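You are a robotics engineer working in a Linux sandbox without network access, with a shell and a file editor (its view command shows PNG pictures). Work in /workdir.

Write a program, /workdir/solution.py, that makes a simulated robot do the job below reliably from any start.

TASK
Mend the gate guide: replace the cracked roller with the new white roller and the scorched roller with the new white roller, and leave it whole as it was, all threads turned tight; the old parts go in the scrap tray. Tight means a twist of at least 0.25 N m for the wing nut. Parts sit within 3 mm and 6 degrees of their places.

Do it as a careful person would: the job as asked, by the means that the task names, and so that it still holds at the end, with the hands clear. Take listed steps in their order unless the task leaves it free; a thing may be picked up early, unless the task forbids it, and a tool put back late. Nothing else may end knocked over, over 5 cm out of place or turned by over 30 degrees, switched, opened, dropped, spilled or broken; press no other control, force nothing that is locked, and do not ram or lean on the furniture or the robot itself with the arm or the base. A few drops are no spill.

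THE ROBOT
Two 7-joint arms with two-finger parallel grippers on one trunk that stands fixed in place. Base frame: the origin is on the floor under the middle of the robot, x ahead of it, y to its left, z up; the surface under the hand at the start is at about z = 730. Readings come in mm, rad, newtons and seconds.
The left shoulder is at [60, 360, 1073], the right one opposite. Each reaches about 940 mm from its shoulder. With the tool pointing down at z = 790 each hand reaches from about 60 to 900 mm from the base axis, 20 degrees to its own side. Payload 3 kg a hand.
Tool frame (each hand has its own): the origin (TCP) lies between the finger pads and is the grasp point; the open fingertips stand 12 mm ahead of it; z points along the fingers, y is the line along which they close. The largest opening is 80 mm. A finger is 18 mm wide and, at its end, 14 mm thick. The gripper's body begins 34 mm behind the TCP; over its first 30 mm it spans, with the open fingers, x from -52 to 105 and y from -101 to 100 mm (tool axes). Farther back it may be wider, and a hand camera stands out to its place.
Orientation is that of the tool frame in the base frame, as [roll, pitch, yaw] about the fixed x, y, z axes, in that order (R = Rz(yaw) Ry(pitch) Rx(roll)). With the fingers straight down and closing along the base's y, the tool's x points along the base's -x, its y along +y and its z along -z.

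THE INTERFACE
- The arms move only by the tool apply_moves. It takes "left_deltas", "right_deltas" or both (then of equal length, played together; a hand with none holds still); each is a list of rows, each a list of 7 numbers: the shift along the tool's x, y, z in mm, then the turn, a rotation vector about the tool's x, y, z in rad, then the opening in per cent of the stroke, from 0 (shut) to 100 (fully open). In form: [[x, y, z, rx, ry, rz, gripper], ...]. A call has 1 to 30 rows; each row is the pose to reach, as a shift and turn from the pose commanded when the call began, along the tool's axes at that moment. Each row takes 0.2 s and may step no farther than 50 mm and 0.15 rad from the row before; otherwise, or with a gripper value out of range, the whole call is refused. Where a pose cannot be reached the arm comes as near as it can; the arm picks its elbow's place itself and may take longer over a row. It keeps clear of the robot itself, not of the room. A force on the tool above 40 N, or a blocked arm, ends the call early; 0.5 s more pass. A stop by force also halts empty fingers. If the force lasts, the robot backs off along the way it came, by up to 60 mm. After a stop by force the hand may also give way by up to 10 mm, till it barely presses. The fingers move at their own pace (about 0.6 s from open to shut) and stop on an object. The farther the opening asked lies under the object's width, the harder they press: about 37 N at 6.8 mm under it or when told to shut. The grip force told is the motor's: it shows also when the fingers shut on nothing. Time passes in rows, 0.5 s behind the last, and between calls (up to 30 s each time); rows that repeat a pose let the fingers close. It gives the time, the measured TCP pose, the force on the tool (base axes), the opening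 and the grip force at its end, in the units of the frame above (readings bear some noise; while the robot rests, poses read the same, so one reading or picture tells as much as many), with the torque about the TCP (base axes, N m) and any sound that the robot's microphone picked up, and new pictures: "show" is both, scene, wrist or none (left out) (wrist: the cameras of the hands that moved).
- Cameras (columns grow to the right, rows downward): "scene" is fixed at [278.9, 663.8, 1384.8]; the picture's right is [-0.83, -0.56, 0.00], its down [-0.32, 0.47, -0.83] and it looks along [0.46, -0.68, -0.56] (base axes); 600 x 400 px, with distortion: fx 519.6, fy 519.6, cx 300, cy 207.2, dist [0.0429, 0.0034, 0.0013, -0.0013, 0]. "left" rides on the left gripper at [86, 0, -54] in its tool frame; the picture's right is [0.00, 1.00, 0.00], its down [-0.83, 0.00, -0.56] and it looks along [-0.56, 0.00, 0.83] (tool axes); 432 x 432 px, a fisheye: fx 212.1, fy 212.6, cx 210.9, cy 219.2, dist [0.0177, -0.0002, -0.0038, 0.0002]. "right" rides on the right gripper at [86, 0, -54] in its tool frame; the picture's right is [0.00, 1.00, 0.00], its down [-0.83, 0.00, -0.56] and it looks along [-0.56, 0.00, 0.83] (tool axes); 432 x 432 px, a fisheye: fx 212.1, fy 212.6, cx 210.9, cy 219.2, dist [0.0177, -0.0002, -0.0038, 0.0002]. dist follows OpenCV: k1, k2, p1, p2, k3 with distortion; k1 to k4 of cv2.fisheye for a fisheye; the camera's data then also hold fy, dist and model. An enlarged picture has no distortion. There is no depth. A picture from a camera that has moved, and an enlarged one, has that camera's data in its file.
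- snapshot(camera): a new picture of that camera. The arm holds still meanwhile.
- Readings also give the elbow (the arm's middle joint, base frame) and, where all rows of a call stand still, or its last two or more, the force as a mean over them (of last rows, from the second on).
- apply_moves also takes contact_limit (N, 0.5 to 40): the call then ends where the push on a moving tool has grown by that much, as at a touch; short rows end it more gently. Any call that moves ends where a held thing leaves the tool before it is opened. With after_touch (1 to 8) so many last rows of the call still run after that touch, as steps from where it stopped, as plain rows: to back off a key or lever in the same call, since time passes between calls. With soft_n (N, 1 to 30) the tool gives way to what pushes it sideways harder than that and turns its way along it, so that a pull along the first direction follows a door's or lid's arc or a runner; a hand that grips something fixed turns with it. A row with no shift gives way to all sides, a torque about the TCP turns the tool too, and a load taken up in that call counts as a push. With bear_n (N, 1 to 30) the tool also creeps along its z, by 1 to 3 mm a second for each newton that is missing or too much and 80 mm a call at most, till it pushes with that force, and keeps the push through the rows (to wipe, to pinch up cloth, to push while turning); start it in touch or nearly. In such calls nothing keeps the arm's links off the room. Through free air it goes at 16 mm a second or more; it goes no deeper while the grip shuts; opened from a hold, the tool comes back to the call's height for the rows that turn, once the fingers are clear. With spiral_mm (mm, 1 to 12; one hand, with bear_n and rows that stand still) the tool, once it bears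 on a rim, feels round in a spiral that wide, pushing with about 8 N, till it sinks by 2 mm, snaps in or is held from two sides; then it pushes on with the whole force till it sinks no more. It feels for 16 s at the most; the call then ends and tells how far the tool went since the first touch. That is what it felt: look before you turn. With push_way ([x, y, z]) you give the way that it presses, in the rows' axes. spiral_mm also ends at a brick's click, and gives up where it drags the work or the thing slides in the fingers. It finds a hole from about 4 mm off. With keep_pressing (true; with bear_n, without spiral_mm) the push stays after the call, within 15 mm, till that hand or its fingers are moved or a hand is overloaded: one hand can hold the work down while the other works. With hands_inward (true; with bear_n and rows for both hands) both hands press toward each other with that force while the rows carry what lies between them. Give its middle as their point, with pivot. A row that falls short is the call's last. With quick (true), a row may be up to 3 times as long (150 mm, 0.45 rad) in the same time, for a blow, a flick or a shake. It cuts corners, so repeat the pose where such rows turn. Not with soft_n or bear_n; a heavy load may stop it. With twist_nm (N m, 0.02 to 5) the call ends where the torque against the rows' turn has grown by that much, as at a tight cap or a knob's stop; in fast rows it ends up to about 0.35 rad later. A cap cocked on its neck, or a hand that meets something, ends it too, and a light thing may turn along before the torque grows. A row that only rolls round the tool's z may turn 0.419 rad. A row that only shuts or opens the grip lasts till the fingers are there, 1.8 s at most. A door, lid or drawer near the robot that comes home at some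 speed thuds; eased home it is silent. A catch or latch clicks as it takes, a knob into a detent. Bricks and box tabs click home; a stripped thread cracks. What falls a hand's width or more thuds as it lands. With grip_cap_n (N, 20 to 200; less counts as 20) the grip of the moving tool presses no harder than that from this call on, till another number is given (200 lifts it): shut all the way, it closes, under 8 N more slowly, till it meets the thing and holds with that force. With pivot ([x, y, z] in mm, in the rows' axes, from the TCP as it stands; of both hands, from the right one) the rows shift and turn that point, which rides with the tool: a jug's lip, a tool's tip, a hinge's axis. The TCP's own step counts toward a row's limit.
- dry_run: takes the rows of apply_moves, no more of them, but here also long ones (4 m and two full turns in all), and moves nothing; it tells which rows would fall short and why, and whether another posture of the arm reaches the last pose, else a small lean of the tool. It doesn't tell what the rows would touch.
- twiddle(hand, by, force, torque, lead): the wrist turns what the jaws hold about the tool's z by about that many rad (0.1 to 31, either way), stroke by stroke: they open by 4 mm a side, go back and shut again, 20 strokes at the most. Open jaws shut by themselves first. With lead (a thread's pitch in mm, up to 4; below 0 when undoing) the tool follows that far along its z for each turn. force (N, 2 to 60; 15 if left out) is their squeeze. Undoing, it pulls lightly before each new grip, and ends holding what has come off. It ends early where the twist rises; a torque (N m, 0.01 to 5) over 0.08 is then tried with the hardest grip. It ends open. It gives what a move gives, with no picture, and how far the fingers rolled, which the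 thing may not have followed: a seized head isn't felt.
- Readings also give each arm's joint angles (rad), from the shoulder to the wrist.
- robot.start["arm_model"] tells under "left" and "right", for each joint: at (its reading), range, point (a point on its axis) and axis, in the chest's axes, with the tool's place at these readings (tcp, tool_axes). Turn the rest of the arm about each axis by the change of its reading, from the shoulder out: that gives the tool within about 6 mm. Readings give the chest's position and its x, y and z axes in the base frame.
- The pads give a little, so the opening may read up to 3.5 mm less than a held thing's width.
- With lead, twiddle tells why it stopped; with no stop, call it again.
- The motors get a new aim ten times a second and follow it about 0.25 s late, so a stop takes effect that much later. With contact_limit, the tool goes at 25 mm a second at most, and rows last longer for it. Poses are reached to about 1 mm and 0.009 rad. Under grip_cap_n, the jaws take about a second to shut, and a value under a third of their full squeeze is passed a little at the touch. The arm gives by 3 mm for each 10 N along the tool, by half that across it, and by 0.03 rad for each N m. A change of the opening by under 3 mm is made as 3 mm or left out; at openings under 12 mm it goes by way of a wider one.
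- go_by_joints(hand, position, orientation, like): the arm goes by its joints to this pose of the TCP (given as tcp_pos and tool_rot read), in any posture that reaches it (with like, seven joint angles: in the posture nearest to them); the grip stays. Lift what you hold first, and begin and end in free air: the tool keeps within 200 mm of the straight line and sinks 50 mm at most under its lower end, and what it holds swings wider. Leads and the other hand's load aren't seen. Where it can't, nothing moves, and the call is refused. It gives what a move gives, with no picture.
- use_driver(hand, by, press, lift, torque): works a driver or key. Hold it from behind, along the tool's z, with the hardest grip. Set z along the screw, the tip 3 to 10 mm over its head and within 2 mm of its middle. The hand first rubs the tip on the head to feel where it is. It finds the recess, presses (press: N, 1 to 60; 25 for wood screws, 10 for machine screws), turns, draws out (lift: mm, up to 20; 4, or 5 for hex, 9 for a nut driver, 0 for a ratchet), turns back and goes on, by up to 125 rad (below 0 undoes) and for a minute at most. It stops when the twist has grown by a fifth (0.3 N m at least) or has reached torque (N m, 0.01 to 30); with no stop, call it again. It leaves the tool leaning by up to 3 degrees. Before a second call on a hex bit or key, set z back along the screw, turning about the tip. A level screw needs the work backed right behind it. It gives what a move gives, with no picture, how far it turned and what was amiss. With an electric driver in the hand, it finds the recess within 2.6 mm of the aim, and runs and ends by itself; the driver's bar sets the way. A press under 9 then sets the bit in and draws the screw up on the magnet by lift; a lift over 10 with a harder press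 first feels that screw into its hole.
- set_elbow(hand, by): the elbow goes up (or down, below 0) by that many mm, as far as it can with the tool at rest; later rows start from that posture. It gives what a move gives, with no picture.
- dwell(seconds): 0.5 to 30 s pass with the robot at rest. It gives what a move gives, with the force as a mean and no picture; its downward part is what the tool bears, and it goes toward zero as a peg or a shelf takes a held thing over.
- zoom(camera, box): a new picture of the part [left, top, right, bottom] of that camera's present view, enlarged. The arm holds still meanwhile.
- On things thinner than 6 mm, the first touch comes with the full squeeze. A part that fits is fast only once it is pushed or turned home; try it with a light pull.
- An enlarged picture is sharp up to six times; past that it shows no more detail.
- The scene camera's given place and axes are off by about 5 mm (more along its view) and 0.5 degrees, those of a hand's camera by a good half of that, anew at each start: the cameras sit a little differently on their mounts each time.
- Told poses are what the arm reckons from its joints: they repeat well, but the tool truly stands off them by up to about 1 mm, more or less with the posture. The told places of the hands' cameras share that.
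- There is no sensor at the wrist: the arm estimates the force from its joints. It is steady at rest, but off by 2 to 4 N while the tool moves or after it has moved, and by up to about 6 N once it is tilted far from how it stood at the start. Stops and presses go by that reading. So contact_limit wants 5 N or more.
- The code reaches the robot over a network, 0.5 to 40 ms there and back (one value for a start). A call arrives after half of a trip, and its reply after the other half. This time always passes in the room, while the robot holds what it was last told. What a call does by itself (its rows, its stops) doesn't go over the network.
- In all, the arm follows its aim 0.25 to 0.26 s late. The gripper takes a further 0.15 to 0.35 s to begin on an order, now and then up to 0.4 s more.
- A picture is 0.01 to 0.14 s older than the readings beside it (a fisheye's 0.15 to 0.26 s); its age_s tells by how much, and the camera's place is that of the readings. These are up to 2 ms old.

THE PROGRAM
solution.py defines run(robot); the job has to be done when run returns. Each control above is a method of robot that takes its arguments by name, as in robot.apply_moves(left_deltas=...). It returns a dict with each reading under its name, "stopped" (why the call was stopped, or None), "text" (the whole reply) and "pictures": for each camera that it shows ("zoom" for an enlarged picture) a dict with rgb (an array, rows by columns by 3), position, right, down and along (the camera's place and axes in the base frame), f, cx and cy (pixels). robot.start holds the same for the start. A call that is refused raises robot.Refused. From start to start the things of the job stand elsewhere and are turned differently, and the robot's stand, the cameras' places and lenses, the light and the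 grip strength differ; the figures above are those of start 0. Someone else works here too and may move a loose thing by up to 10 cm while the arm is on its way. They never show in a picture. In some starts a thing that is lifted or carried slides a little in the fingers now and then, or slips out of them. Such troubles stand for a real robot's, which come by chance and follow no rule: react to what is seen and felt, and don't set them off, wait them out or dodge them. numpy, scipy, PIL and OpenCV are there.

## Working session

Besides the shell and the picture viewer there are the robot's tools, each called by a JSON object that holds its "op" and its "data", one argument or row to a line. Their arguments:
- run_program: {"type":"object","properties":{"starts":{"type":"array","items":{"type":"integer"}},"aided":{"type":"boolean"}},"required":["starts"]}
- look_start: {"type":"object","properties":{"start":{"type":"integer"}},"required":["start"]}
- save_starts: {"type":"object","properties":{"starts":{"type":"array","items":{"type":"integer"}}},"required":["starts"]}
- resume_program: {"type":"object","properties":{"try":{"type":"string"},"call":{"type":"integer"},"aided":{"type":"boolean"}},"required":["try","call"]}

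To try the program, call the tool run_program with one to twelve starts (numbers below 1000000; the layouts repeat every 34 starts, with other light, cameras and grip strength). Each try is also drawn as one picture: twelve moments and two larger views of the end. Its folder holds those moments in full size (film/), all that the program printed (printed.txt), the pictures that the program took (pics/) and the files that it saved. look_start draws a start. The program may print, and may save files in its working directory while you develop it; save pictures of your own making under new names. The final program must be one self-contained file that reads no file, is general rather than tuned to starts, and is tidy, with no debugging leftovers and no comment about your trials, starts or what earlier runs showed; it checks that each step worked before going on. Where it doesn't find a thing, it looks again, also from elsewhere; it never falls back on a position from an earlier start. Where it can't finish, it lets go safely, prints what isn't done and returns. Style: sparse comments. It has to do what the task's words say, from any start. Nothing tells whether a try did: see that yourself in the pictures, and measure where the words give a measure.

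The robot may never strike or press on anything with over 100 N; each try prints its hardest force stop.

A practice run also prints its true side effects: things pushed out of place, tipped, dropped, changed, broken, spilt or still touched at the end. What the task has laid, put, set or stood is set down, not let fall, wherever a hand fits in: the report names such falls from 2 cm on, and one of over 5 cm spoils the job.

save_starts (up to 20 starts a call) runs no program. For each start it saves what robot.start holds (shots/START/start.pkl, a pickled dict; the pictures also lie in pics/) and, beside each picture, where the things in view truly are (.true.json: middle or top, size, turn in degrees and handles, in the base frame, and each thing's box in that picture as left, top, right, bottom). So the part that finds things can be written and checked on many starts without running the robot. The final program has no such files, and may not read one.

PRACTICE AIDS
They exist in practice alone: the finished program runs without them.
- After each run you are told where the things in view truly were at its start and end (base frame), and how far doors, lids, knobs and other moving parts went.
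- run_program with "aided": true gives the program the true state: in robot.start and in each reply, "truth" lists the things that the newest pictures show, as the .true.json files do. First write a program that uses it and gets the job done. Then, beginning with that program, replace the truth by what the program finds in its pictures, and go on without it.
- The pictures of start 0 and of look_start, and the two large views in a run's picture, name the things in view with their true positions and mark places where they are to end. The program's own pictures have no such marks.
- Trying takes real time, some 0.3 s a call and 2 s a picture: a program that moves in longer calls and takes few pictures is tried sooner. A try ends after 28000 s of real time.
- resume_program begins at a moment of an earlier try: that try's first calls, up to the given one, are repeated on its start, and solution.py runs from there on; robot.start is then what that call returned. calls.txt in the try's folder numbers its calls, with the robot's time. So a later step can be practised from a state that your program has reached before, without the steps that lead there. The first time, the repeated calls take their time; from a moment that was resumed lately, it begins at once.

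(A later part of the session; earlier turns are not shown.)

```bash
cd /workdir && ls && wc -l src/* && cat build.sh && cat src/a_geom.py src/b_shapes.py
```

```text
__pycache__
build.sh
dev
last.sh
lg.sh
mont.py
old
pics
runs
shots
solution.py
src
start0
truth.py
view
vis.py
  161 src/a_geom.py
  144 src/b_shapes.py
  177 src/c_vision.py
  156 src/d_hand.py
  408 src/e_scene.py
  266 src/f_job.py
 1312 total
#!/bin/bash
# build.sh dev|final
cd /workdir; cat src/[a-z]_*.py > solution.py
if [ "$1" != final ]; then cat dev/hooks.py $2 >> solution.py; fi
python3 -m py_compile solution.py; date
"""Mends the gate guide: nuts off, bar off, old rollers to the tray, new rollers on, bar on, nuts tight.

Things are found by fitting their edges to the hand cameras' pictures. Lengths are in mm, angles in rad.
"""
from collections import namedtuple
from operator import itemgetter

import cv2
import numpy as np
from scipy.spatial import ConvexHull
from scipy.spatial.transform import Rotation

PI = np.pi
ORIGIN, UP = np.zeros(3), np.array([0.0, 0.0, 1.0])
DOWN = np.diag([-1.0, 1.0, -1.0])
first = itemgetter(0)


# ---------------------------------------------------------------- geometry

def rot(x=0.0, y=0.0, z=0.0):
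    return cv2.Rodrigues(np.array([x, y, z], float))[0]


def rotvec(R):
    return Rotation.from_matrix(R).as_rotvec()


def wrap(angle, period=2 * PI):
    return (angle + period / 2) % period - period / 2


def norm(v):
    return np.linalg.norm(v, axis=-1)


def at_height(p, z):
    return np.array([p[0], p[1], z], float)


def tool_axes(heading, pitch=0.0):
    """Fingers down with the camera behind them as seen along `heading`; `pitch` swings the fingertips forward."""
    return rot(z=heading) @ rot(y=-pitch) @ DOWN


def turns(count, span=2 * PI):
    return np.arange(count) * span / count


def around(reach, step):
    return np.arange(-(reach // step), reach // step + 1) * step


def grid(centre, reach, step, rise=0):
    axes = [around(r, step) for r in (*np.broadcast_to(reach, 2), rise)]
    return np.stack(np.meshgrid(*axes), -1).reshape(-1, 3) + np.asarray(centre, float)


def corners(boxes):
    return np.array([(x, y, z) for b in boxes for x in b[:, 0] for y in b[:, 1] for z in b[:, 2]])


class Pose:
    def __init__(self, p=ORIGIN, R=np.eye(3)):
        self.p, self.R = np.array(p, float), R

    def __matmul__(self, other):
        if isinstance(other, Pose):
            return Pose(self @ other.p, self.R @ other.R)
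        return np.asarray(other) @ self.R.T + self.p

    def inv(self):
        return Pose(-self.R.T @ self.p, self.R.T)

    def shifted(self, by):
        return Pose(self.p + by, self.R)

    def raised(self, by):
        return self.shifted(by * UP)

    def turned(self, by):
        return Pose(self.p, rot(z=by) @ self.R)

    @property
    def yaw(self):
        return np.arctan2(self.R[1, 0], self.R[0, 0])

    @property
    def tilt(self):
        return np.arccos(np.clip(self.R[2, 2], -1, 1))


class Shape:
    """Convex solids, and points on their edges. A row of `edges`: point, tangent, two face normals, is-a-crease."""

    def __init__(self, solids=(), edges=np.zeros((0, 13))):
        self.solids, self.edges = list(solids), edges

    def __add__(self, other):
        return Shape(self.solids + other.solids, np.vstack([self.edges, other.edges]))

    def moved(self, pose):
        solids = [(n @ pose.R.T, d - n @ pose.R.T @ pose.p) for n, d in self.solids]
        e = self.edges
        vectors = (e[:, 3:12].reshape(-1, 3) @ pose.R.T).reshape(-1, 9)
        return Shape(solids, np.hstack([pose @ e[:, :3], vectors, e[:, 12:]]))

    def blank(self):
        return Shape(self.solids)

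    def hides(self, points, eye):
        hidden = np.zeros(len(points), bool)
        for n, d in self.solids:
            a, b = points @ n.T + d + 0.03, n @ eye + d + 0.03
            cut = a / np.where(a == b, 1e-9, a - b)
            enter = np.where(a > b, cut, 0).max(1, initial=0)
            leave = np.where(a < b, cut, 1).min(1, initial=1)
            hidden |= enter < leave
        return hidden

    def outline(self, eye, most=None):
        e = self.edges
        to_eye = eye - e[:, :3]
        a, b = (to_eye * e[:, 6:9]).sum(1) > 0, (to_eye * e[:, 9:12]).sum(1) > 0
        e = e[(a != b) | (a & b & (e[:, 12] > 0))]
        if most and len(e) > most:
            e = e[np.linspace(0, len(e) - 1, most).astype(int)]
        e = e[~self.hides(e[:, :3], eye)]
        return e[:, :3], e[:, 3:6]


def hull(points, spacing=3.0, crease=0.9):
    points = np.array(points, float)
    h = ConvexHull(points)
    edges, due = [], 0.5
    for i, neighbours in enumerate(h.neighbors):
        for k, j in enumerate(neighbours):
            n, m = h.equations[i, :3], h.equations[j, :3]
            if j > i and n @ m < 0.9999:
                a, b = points[np.delete(h.simplices[i], k)]
                count, due = divmod(due + norm(b - a) / spacing, 1)
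                edges += [[*(a + (b - a) * (s + 0.5) / count), *((b - a) / norm(b - a)), *n, *m, n @ m < np.cos(crease)]
                          for s in range(int(count))]
    planes = np.unique(h.equations.round(5), axis=0)
    return Shape([(planes[:, :3], planes[:, 3])], np.array(edges).reshape(-1, 13))


def box(x, y, z, spacing=4.0):
    return hull([(a, b, c) for a in x for b in y for c in z], spacing)


def lathe(profile, spacing=2.5, sides=28):
    angles = np.arange(sides) * 2 * PI / sides
    return hull([(r * np.cos(a), r * np.sin(a), z) for r, z in profile for a in angles], spacing)


def ring(radius, z, facing=1, x=0.0, spacing=2.0):
    angles = np.arange(0, 2 * PI, spacing / radius)
    return Shape([], np.array([[x + radius * np.cos(a), radius * np.sin(a), z, -np.sin(a), np.cos(a), 0,
                                0, 0, facing, 0, 0, facing, 1] for a in angles]))


# ---------------------------------------------------------------- the things, each with its origin under its middle

BOARD_TOP, BOARD_THICK = 742.0, 12.0
POST_X = (-52.0, 52.0)
BASE_TOP, ROLLER_SEAT, BAR_SEAT, NUT_SEAT, STUD_TOP = 21.3, 26.0, 80.0, 90.0, 104.0
THREAD_PITCH, THREAD_LENGTH = 1.5, 9.3
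TRAY_FLOOR = 4.0

BOARD = box((-200, 200), (-430, 430), (-BOARD_THICK, 0), 12)
TRAY = hull([(a * x, b * y, z) for a in (-1, 1) for b in (-1, 1) for x, y, z in ((82, 62, 0), (84, 64, 28))], 6)
BRACKET = box((-95, 95), (-40, 40), (0, BASE_TOP))
BAR = box((-80, 80), (-16, 16), (0, 10), 3)
for post_x in POST_X:
    BAR += ring(5.8, 10, x=post_x, spacing=1.2)
    for piece in ([(12, BASE_TOP), (12, 25.5)], [(8, 26), (8, 79), (6.8, 80)], [(4.7, 80), (4.7, 102), (3.9, STUD_TOP)]):
        BRACKET += lathe(piece).moved(Pose([post_x, 0, 0]))
ROLLER = lathe([(26, 0), (26, 6), (20, 8)]) + lathe([(20, 8), (20, 50), (18, 52)]) + ring(8.9, 52) + ring(8.9, 0, -1)
WING = [(9.5, 3.8), (19.8, 8.3), (24.4, 17.8), (23.8, 20.3), (22.3, 22.8), (20.5, 23.9), (18.6, 24), (16.9, 23.5),
        (12, 19.7), (7.3, 12)]
NUT = lathe([(11, 0), (9, 12)], 1.3) + ring(5.7, 12, spacing=1.0) + ring(5.7, 0, -1, spacing=1.0)
for wing_side in (-1, 1):
    NUT += hull([(wing_side * x, y, z) for x, z in WING for y in (-1.7, 1.7)], 1.6, 1.3)


def fingers(opening):
    pad = box((-9, 9), (0, 9.8), (-7.2, 7.9), 1.2) + box((-9, 9), (9.8, 14.5), (-7.2, 7.9), 1.2)
    link = hull([(x, y, z) for x in (-9.2, 9.2) for y, z in ((8, -7.3), (15, -7.3), (15, -24), (27, -24), (15, -36), (27, -36))])
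    finger = (pad + link.blank()).moved(Pose([0, opening / 2, 0]))
    return finger + finger.moved(Pose(R=rot(z=PI))) + box((-22, 22), (-102, 102), (-90, -34)).blank()


BODY_BOXES = np.array([[(-24, -101, -60), (24, 101, -34)], [(-34, -103, -100), (34, 103, -52)],
                       [(-53, -45, -100), (0, 45, -45)], [(68, -20, -100), (108, 20, -42)],
                       [(-62, -62, -260), (62, 62, -100)]], float)
BODY_CORNERS = corners(BODY_BOXES)


def hand_boxes(opening):
    """Lower and upper corners of the fingers, the gripper's body, its camera and the wrist, in the tool's frame."""
    y = opening / 2
    return np.vstack([[[(-9, y, -8), (9, y + 15, 12)], [(-9, -y - 15, -8), (9, -y, 12)],
                       [(-10, y + 8, -34), (10, y + 27, -10)], [(-10, -y - 27, -34), (10, -y - 8, -10)]], BODY_BOXES])


class Thing:
    """`period` is the turn after which it looks the same; `rests` and `leans` are the (roll, pitch) it may lie at."""
    shape, half, height, period = None, (0, 0), 0.0, PI
    grain, least_score = 2.0, 0.5
    rests, leans, holes = [(0, 0)], [], []

    def __init__(self, name, pose):
        self.name, self.pose = name, pose

    @property
    def middle(self):
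        return self.pose @ (self.height / 2 * UP)

    @property
    def radius(self):
        return float(np.hypot(self.half[0], self.height / 2))

    @property
    def toppled(self):
        return self.pose.tilt > 0.3

    def gap_to(self, points):
        """Level distance from its footprint."""
        if self.toppled or not self.period:
            return norm(points[..., :2] - self.middle[:2]) - (self.radius if self.toppled else self.half[0])
        over = np.abs((self.pose.inv() @ points)[..., :2]) - self.half
        return norm(np.maximum(over, 0)) + np.minimum(over.max(-1), 0)

    def surface(self, points):
        """Height of its upper side at these points, 0 beside it."""
        return (self.gap_to(points) < 0) * (self.middle[2] + self.height / 2)

    def postures(self, tilts):
        spans = [(roll, pitch, 2 * PI if roll % PI or pitch % PI else self.period) for roll, pitch in tilts]
        return [Pose(R=rot(z=yaw) @ rot(y=pitch) @ rot(x=roll)) @ Pose(-self.height / 2 * UP)
                for roll, pitch, span in spans for yaw in turns(max(1, round(span * self.radius / 5.5)), span)]


class Board(Thing):
    shape, half = BOARD, (200, 430)


class Bracket(Thing):
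    shape, half, height, grain, least_score = BRACKET, (95, 40), STUD_TOP, 1.0, 0.58

    def surface(self, points):
        return (self.gap_to(points) < 0) * (self.pose.p[2] + BASE_TOP)


class Tray(Thing):
    shape, half, height, grain = TRAY, (84, 64), 28.0, 2.5

    def surface(self, points):
        gap = self.gap_to(points)
        return (gap < 0) * (self.pose.p[2] + np.where(gap < -3, TRAY_FLOOR, self.height))


class Part(Thing):
    """`seat` is its place in the bracket's frame. A grip is a frame on it, pinched along y, and the width there."""
    grips = []

    def __init__(self, name, pose, seat=None):
        super().__init__(name, pose)
        self.seat = seat

    def holds(self):
        """Tool poses in its own frame, as (kind of hold, pose, width)."""
        pitches = around(PI, 0.1) if self.toppled else (0, 0.07, 0.14, 0.21, 0.28, 0.35, 0.45, 0.55, 0.62, -0.2, -0.4, -0.6, -0.8, -1.0)
        for index, (frame, width) in enumerate(self.grips if self.toppled else self.grips[:1]):
            for heading in turns(2 if self.period else 72 if self.toppled else 24):
                for pitch in pitches:
                    hold = frame @ Pose(R=tool_axes(heading, pitch))
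                    _, slant, down = self.pose.R[2] @ hold.R
                    if down < -0.4 and abs(slant) < (0.07 if self.toppled and not self.period else 0.65):
                        yield (index, pitch, heading * self.period), hold, width


class Roller(Part):
    shape, half, height, period, least_score = ROLLER, (26, 26), 52.0, 0, 0.42
    rests = [(0, 0), (0, PI), (0, 1.71)]
    leans = [(0, pitch) for pitch in np.arange(0.2, 3.0, 0.22)]
    holes = [ORIGIN]
    grips = [(Pose(z * UP), 39.5) for z in (48, 32, 20)]


class Bar(Part):
    shape, half, height, least_score = BAR, (80, 16), 10.0, 0.6
    rests = [(0, 0), (PI / 2, 0)]
    leans = [(roll, pitch) for roll in around(0.9, 0.4) for pitch in (0, 0.11, 0.22, 0.35, 0.5)]
    holes = [np.array([x, 0, 0]) for x in POST_X]
    grips = [(Pose(13 * UP), 31.8)] + [(Pose([0, 6 * side, 5], rot(x=-side * PI / 2)), 10.0) for side in (-1, 1)]


class Nut(Part):
    shape, half, height, least_score = NUT, (25, 11), 24.0, 0.45
    rests = [(0, 0), (1.97, 0)]
    leans = [(roll, pitch) for roll in turns(9, PI) for pitch in around(0.8, 0.37)]
    holes = [ORIGIN]
    grips = [(Pose(14 * UP), 19.5), (Pose(17.8 * UP, rot(z=PI / 2)), 48.0)]
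```

```bash
cd /workdir && cat src/c_vision.py src/d_hand.py
```

```text
# ---------------------------------------------------------------- pictures

MOUNT = Pose([86.1, 0, -54.1], np.array([[0, 1, 0], [-0.82645, 0, -0.56301], [-0.56301, 0, 0.82645]]).T)


def sample(image, uv):
    flat = uv.reshape(-1, uv.shape[-2], 2).astype(np.float32)
    return cv2.remap(image, flat, None, cv2.INTER_LINEAR).reshape(*uv.shape[:-1], -1)


def project(lens, points):
    """Pixels of points that are given in the camera's frame."""
    xy, z = points[..., :2], points[..., 2:]
    if lens.get("model") == "fisheye":
        r = np.maximum(norm(xy)[..., None], 1e-9)
        angle = np.arctan2(r, z)
        flat = xy / r * angle * np.polyval([*lens["dist"][::-1], 1], np.minimum(angle, 1.5) ** 2)
    else:
        flat = xy / np.maximum(z, 1e-3)
    return flat * [lens["f"], lens.get("fy", lens["f"])] + [lens["cx"], lens["cy"]]


class View:
    """A picture of a hand's camera with the directions of its edges. `cover` is what stands in the way."""

    def __init__(self, hand, picture, opening):
        self.hand, self.lens, self.opening = hand, picture, opening
        axes = np.array([picture["right"], picture["down"], picture["along"]]).T
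        self.tool = Pose(picture["position"], Rotation.from_matrix(axes).as_matrix()) @ MOUNT.inv()
        self.rgb = np.asarray(picture["rgb"], np.float32)
        smooth = cv2.GaussianBlur(self.rgb, (0, 0), 1.0)
        level = cv2.GaussianBlur(self.rgb, (0, 0), 4.0) + 15
        mix = np.float32([[0.33, 0.33, 0.33], [1.2, 0, -1.2], [-0.6, 1.2, -0.6]]).T
        self.gx, self.gy = (cv2.Sobel(smooth, -1, a, 1 - a, scale=0.125) / level @ mix for a in (1, 0))
        xx, yy, xy = (self.gx ** 2).sum(2), (self.gy ** 2).sum(2), (self.gx * self.gy).sum(2)
        self.noise = max(0.008, 2.5 * float(np.sqrt(np.percentile((xx + yy)[level[..., 0] > 25], 40))))
        self.field = np.dstack([xx - yy, 2 * xy, xx + yy]) / (xx + yy + self.noise ** 2)[..., None]
        self.clear = np.zeros(self.rgb.shape[:2], np.float32)
        self.clear[3:-3, 3:-3] = 1
        self.blurred, self.cover = {}, Shape()

    @property
    def camera(self):
        return self.tool @ self.hand.mount

    def pixels(self, points):
        return project(self.lens, self.camera.inv() @ points)

    def mask_hand(self):
        y = self.opening / 2
        pieces = [[(x, s * (y + b), z) for x in (-10, 10) for b, z in outline] for s in (-1, 1)
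                  for outline in (((-1, 9), (15.5, 9), (-1, -8), (15.5, -8)), ((7, -7), (16, -7), (29, -24), (12, -40), (29, -40)))]
        pieces += [[(x, b, z) for x, z in ((-22, -33), (24, -33), (40, -100)) for b in (a, a + 26)] for a in range(-104, 104, 26)]
        for piece in pieces:
            uv = np.clip(self.pixels(self.tool @ np.array(piece)), -5000, 5000).astype(np.int32)
            cv2.fillConvexPoly(self.clear, cv2.convexHull(uv), 0)
        if self.lens.get("model") == "fisheye":
            v, u = np.indices(self.clear.shape)
            self.clear[np.hypot(u - self.lens["cx"], v - self.lens["cy"]) > 1.08 * self.lens["f"]] = 0

    def colours(self, points):
        """Logarithm of the colour at each point; NaN where it isn't in view."""
        uv = np.clip(self.pixels(points), -9999, 9999)
        return np.where(sample(self.clear, uv) > 0.9, np.log(sample(self.rgb, uv) + 8), np.nan)

    def directions(self, blur):
        blur = round(2 * np.log2(max(blur, 0.7)))
        if blur not in self.blurred:
            f = cv2.GaussianBlur(self.field * self.clear[..., None], (0, 0), 2 ** (blur / 2))
            self.blurred[blur] = np.dstack([f[..., :2] / (0.75 * f[..., 2:] + 0.25), self.clear])
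        return self.blurred[blur]

    def trace(self, points, tangents):
        """Pixels and unit normals of edge points that are given in the camera's frame."""
        uv = project(self.lens, points)
        along = project(self.lens, points + 0.2 * tangents) - uv
        along /= norm(along)[..., None] + 1e-9
        return np.clip(uv, -9999, 9999), along[..., ::-1] * [1, -1]

    def agreement(self, points, tangents, blur=0.7):
        """How well the picture's edges run along these (base frame): about 0 for clutter, up to 1."""
        back = self.camera.inv()
        uv, n = self.trace(back @ points, tangents @ back.R.T)
        f = sample(self.directions(blur), uv)
        match = (n[..., 0] ** 2 - n[..., 1] ** 2) * f[..., 0] + 2 * n[..., 0] * n[..., 1] * f[..., 1]
        return (match * f[..., 2]).sum(-1) / np.maximum(f[..., 2].sum(-1), max(30, 0.5 * uv.shape[-2]))

    def outline(self, shape, pose, most=None):
        eye = self.camera.p
        points, tangents = shape.outline(pose.inv() @ eye, most)
        seen = ~self.cover.hides(pose @ points, eye)
        return points[seen], tangents[seen]

    def score(self, shape, pose):
        points, tangents = self.outline(shape, pose)
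        return float(self.agreement(pose @ points, tangents @ pose.R.T)) if len(points) > 8 else 0.0

    def nearest_edges(self, uv, normals, reach):
        """For each point the offset of the likeliest edge along its normal, and a weight for it."""
        steps = np.arange(-np.ceil(reach) - 1, np.ceil(reach) + 1.1, 0.5)
        lines = uv[:, None] + steps[:, None] * normals[:, None]
        gx, gy = sample(self.gx, lines), sample(self.gy, lines)
        nx, ny = normals[:, :1, None], normals[:, 1:, None]
        strength = norm(gx * nx + gy * ny)
        clean = np.maximum(strength - 1.5 * norm(gy * nx - gx * ny), 0) * sample(self.clear, lines)[..., 0]
        left, mid, right = strength[:, :-2], strength[:, 1:-1], strength[:, 2:]
        worth = (clean / (clean + 2 * self.noise))[:, 1:-1] * ((mid >= left) & (mid > right) & (mid > 0.7 * self.noise))
        best = np.arange(len(uv)), (worth * np.exp(-(steps[1:-1] / reach) ** 2)).argmax(1)
        between = 0.25 * (right[best] - left[best]) / np.maximum(2 * mid[best] - left[best] - right[best], 1e-9)
        return steps[1:-1][best[1]] + np.clip(between, -0.25, 0.25), worth[best]


def fit_edges(terms, spread, step):
    """Parameters x, expected within `spread` of zero, that lay the shapes' edges on the pictures' edges.

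    A term is (view, shape, place); place(x) is the shape's pose in the camera's frame.
    """
    spread = np.maximum(spread, 1e-6)
    x = np.zeros(len(spread))
    for reach in step * np.array([1.4, 0.9, 0.55, 0.3, 0.3]):
        rows, gaps, weights, widths = [], [], [], []
        for view, shape, place in terms:
            pose = place(x)
            points, tangents = view.outline(shape, view.camera @ pose)
            if not len(points):
                continue
            uv, normals = view.trace(pose @ points, tangents @ pose.R.T)
            width = max(2.0, reach * view.lens["f"] / np.median(norm(pose @ points)))
            gap, weight = view.nearest_edges(uv, normals, width)
            moved = [project(view.lens, place(x + nudge) @ points) - uv for nudge in np.diag(spread * 1e-3)]
            rows.append((np.array(moved) * normals).sum(-1).T * 1e3)
            gaps.append(gap)
            weights.append(weight)
            widths.append(np.full(len(gap), 0.4 * width))
        if not rows:
            break
        J, gap, weight, width = np.vstack(rows), np.hstack(gaps), np.hstack(weights), np.hstack(widths)
        change = np.zeros(len(x))
        for _ in range(5):
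            w = 0.5 * weight / (1 + ((gap - J @ change) / width) ** 2) ** 2
            change = np.linalg.solve(J.T * w @ J + np.eye(len(x)), J.T @ (w * gap) - x / spread)
        x = x + change * spread
    return x


def nudged(pose, x):
    """The pose shifted by x[:3] and turned about its own origin by x[3:], in the parent's axes."""
    return Pose(pose.p + x[:3], rot(*x[3:]) @ pose.R)


def search(views, shape, postures, spots, step, keep=3, settle=lambda posture, spots: spots):
    """The likeliest poses of a shape, out of each posture shifted to each spot."""
    tiles, tile_of = np.unique(np.round((spots - spots.mean(0)) / max(50, 25 * step)), axis=0, return_inverse=True)
    found = []
    for tile in range(len(tiles)):
        for posture in postures:
            here = settle(posture, spots[tile_of.ravel() == tile])
            centre, scores = here.mean(0), [np.zeros(len(here))]
            for view in views:
                points, tangents = view.outline(shape, posture.shifted(centre), 110)
                if len(points) > 8:
                    blur = 0.45 * step * view.lens["f"] / norm(centre + posture.p - view.camera.p)
                    scores.append(view.agreement(posture @ points + here[:, None], tangents @ posture.R.T, blur))
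            total = np.max(scores, 0) + np.sum(scores, 0)
            found.append((total.max(), posture.shifted(here[total.argmax()])))
    return [pose for _, pose in sorted(found, key=first, reverse=True)[:keep]]


def best_fit(views, shape, poses, spread, step):
    """Refines each pose and gives the best as (score, pose)."""
    fits = []
    for pose in poses:
        terms = [(view, shape, lambda x, back=view.camera.inv(): back @ nudged(pose, x)) for view in views]
        fitted = nudged(pose, fit_edges(terms, spread, step))
        fits.append((np.mean([view.score(shape, fitted) for view in views]), fitted))
    return max(fits, key=first)

# ---------------------------------------------------------------- the hands

WRIST_BACK, WRIST_ASIDE, EASY_STRETCH, FULL_STRETCH = 207.0, 88.0, 698.0, 709.0
STROKE = 80.0


class Trouble(Exception):
    pass


class Slipped(Trouble):
    pass


class Hand:
    def __init__(self, robot, name):
        self.robot, self.name, self.mount = robot, name, MOUNT
        start = robot.start
        self.shoulder = np.add(start["chest position"], start["arm_model"][name]["point"][0])
        self.side = np.sign(self.shoulder[1])
        self.lens = start["pictures"][name]
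        self.home = Pose([420, 460 * self.side, 970], DOWN)
        self.read(start)
        self.aim, self.opening, self.settled = self.pose, self.width, True
        self.load, self.load_pose, self.floor = None, None, BOARD_TOP

    def read(self, reply):
        position, angles, self.width, moment = (reply[f"{self.name}_{k}"] for k in ("tcp_pos", "tool_rot", "gripper_width", "moment"))
        self.pose, self.twist = Pose(position, Rotation.from_euler("xyz", angles).as_matrix()), moment[2]

    def bearing(self, p):
        return np.arctan2(p[1] - self.shoulder[1], p[0] - self.shoulder[0])

    def stretch(self, tool):
        """The least distance from shoulder to wrist that this pose needs."""
        reach = tool.p - WRIST_BACK * tool.R[:, 2] - self.shoulder
        along = reach @ tool.R[:, 2]
        return np.hypot(along, np.sqrt(max(reach @ reach - along ** 2, 0)) - WRIST_ASIDE)

    def lean_into_reach(self, tool, pivot, limit=FULL_STRETCH):
        """The pose leant about the pivot toward the shoulder no more than the arm needs, and that angle."""
        bearing = self.bearing(pivot)
        for angle in np.arange(0, 0.4, 0.01):
            R = rot(angle * np.sin(bearing), -angle * np.cos(bearing))
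            leant = Pose(pivot + R @ (tool.p - pivot), R @ tool.R)
            if self.stretch(leant) <= limit:
                break
        return leant, angle

    def attitude(self, tool):
        """Lean (two numbers) and heading, the latter counted on from the middle of the last joint's range."""
        axis = np.cross(-UP, tool.R[:, 2])
        lean = axis / max(norm(axis), 1e-9) * np.arctan2(norm(axis), -tool.R[2, 2])
        middle = self.bearing(tool.p) - self.side * PI / 4
        return np.array([*lean[:2], middle + wrap(Pose(R=rot(*lean).T @ tool.R @ DOWN).yaw - middle)])

    def heading(self, tool):
        return self.attitude(tool)[2] - self.bearing(tool.p)

    def line(self, start, goal, step=42.0):
        """Waypoints that start and end gently."""
        a, b = self.attitude(start), self.attitude(goal)
        rows = max(norm(goal.p - start.p) / step, norm(b - a) / 0.135)
        if rows < 1e-3:
            return []
        pace = np.array([0.4] + [1] * int(np.ceil(max(rows - 1.2, 0))) + [0.6, 0.2] if step > 10 else [1] * int(np.ceil(rows)))
        way = []
        for t in np.cumsum(pace) / pace.sum():
            x, y, heading = a + (b - a) * t
            way.append((Pose(start.p + (goal.p - start.p) * t, rot(x, y) @ tool_axes(heading)), self.opening))
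        return way

    def rows(self, way):
        """As many of the waypoints as fit into one call."""
        back, rows, last = self.aim.inv(), [], np.zeros(3)
        for pose, opening in way[:30]:
            step = back @ pose
            turn = rotvec(step.R)
            turn = min(turn, turn * (1 - 2 * PI / max(norm(turn), 1e-9)), key=lambda v: norm(v - last))
            if rows and norm(turn - last) > 0.148 and norm(turn[:2]) > 1e-6:
                break
            rows.append([float(v) for v in (*step.p, *turn, np.clip(100 * opening / STROKE, 0, 100))])
            last = turn
        return rows

    def send(self, rows, **options):
        reply = self.robot.apply_moves(**{self.name + "_deltas": rows}, **options)
        self.read(reply)
        return reply["stopped"]

    def play(self, way, **options):
        """Runs (pose, opening) waypoints; False if the robot stopped on the way."""
        while way:
            rows = self.rows(way)
            stopped = self.send(rows, **options)
            (self.aim, self.opening), way, self.settled = way[len(rows) - 1], way[len(rows):], False
            error = self.aim.inv() @ self.pose
            if norm(rotvec(error.R)) > 0.04 or stopped and "line" not in stopped:
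                self.aim = self.pose
            elif norm(error.p) > 4 or stopped:
                self.aim = Pose(self.pose.p, self.aim.R)
            if self.load and stopped:
                self.send(self.rows([(self.aim, 0)] * 4))
            if self.load and self.width < 1.5:
                raise Slipped(f"the {self.load.name} slipped out of the fingers")
            if stopped:
                return False
        return True

    def move(self, *goals, step=42.0, settle=False, **options):
        way = [w for a, b in zip((self.aim, *goals), goals) for w in self.line(a, b, step)]
        done = self.play(way + way[-1:] * (3 if settle else 0), **options)
        self.settled = self.settled or bool(settle and done and way)
        return done

    def lower(self, goal, pause_at):
        """Straight down till a touch, with the arm's sideways lag taken out on the way. Gives the distance left."""
        if self.move(Pose(at_height(goal.p, self.aim.p[2]), goal.R), goal.raised(pause_at), step=5, contact_limit=8):
            lag = np.clip(goal.p - self.pose.p, -2, 2) * [1, 1, 0]
            way = self.line(self.aim.shifted(lag), goal.shifted(lag), 2.6 if pause_at < 25 else 4)
            self.play(way + way[-1:], contact_limit=7)
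        return max(self.pose.p[2] - goal.p[2], norm((self.pose.p - goal.p)[:2]) - 1.5)

    def grip(self, opening):
        self.play([(self.aim, opening)] * 2)

    def roll(self, by, climb=0.0, step=0.41):
        """Waypoints that turn the tool about its own axis, counter-clockwise as seen from above."""
        count = max(1, int(np.ceil(abs(by) / step)))
        return [(Pose(self.aim.p - t * climb * self.aim.R[:, 2], self.aim.R @ rot(z=-t * by)), self.opening)
                for t in np.arange(1, count + 1) / count]

    def look(self, target=None, radius=0.0):
        """The whole fisheye picture, or an enlarged one of a ball round the target."""
        if not self.settled:
            self.play([(self.aim, self.opening)] * 2)
            self.settled = True
        if target is None:
            picture = self.robot.snapshot(camera=self.name)["pictures"][self.name]
        else:
            local = (self.pose @ self.mount).inv() @ target
            half = np.clip(self.lens["f"] * np.arctan(1.1 * radius / norm(local)), 36, 135)
            centre = np.clip(project(self.lens, local), half, np.array(self.lens["rgb"].shape[1::-1]) - half - 1)
            window = [int(v) for v in (*(centre - half), *(centre + half))]
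            picture = self.robot.zoom(camera=self.name, box=window)["pictures"]["zoom"]
        return View(self, picture, self.width)

    def find_own_fingers(self):
        """First estimate of how the camera sits on its mount."""
        view = self.look(self.pose.p, 62)
        shape = fingers(view.opening)
        poses = search([view], shape, [view.tool], grid(ORIGIN, 11, 1.5, 12), 1.5)
        self.mount = best_fit([view], shape, poses, [3, 3, 3, 0, 0, 0], 1.3)[1].inv() @ view.camera
        return view
```

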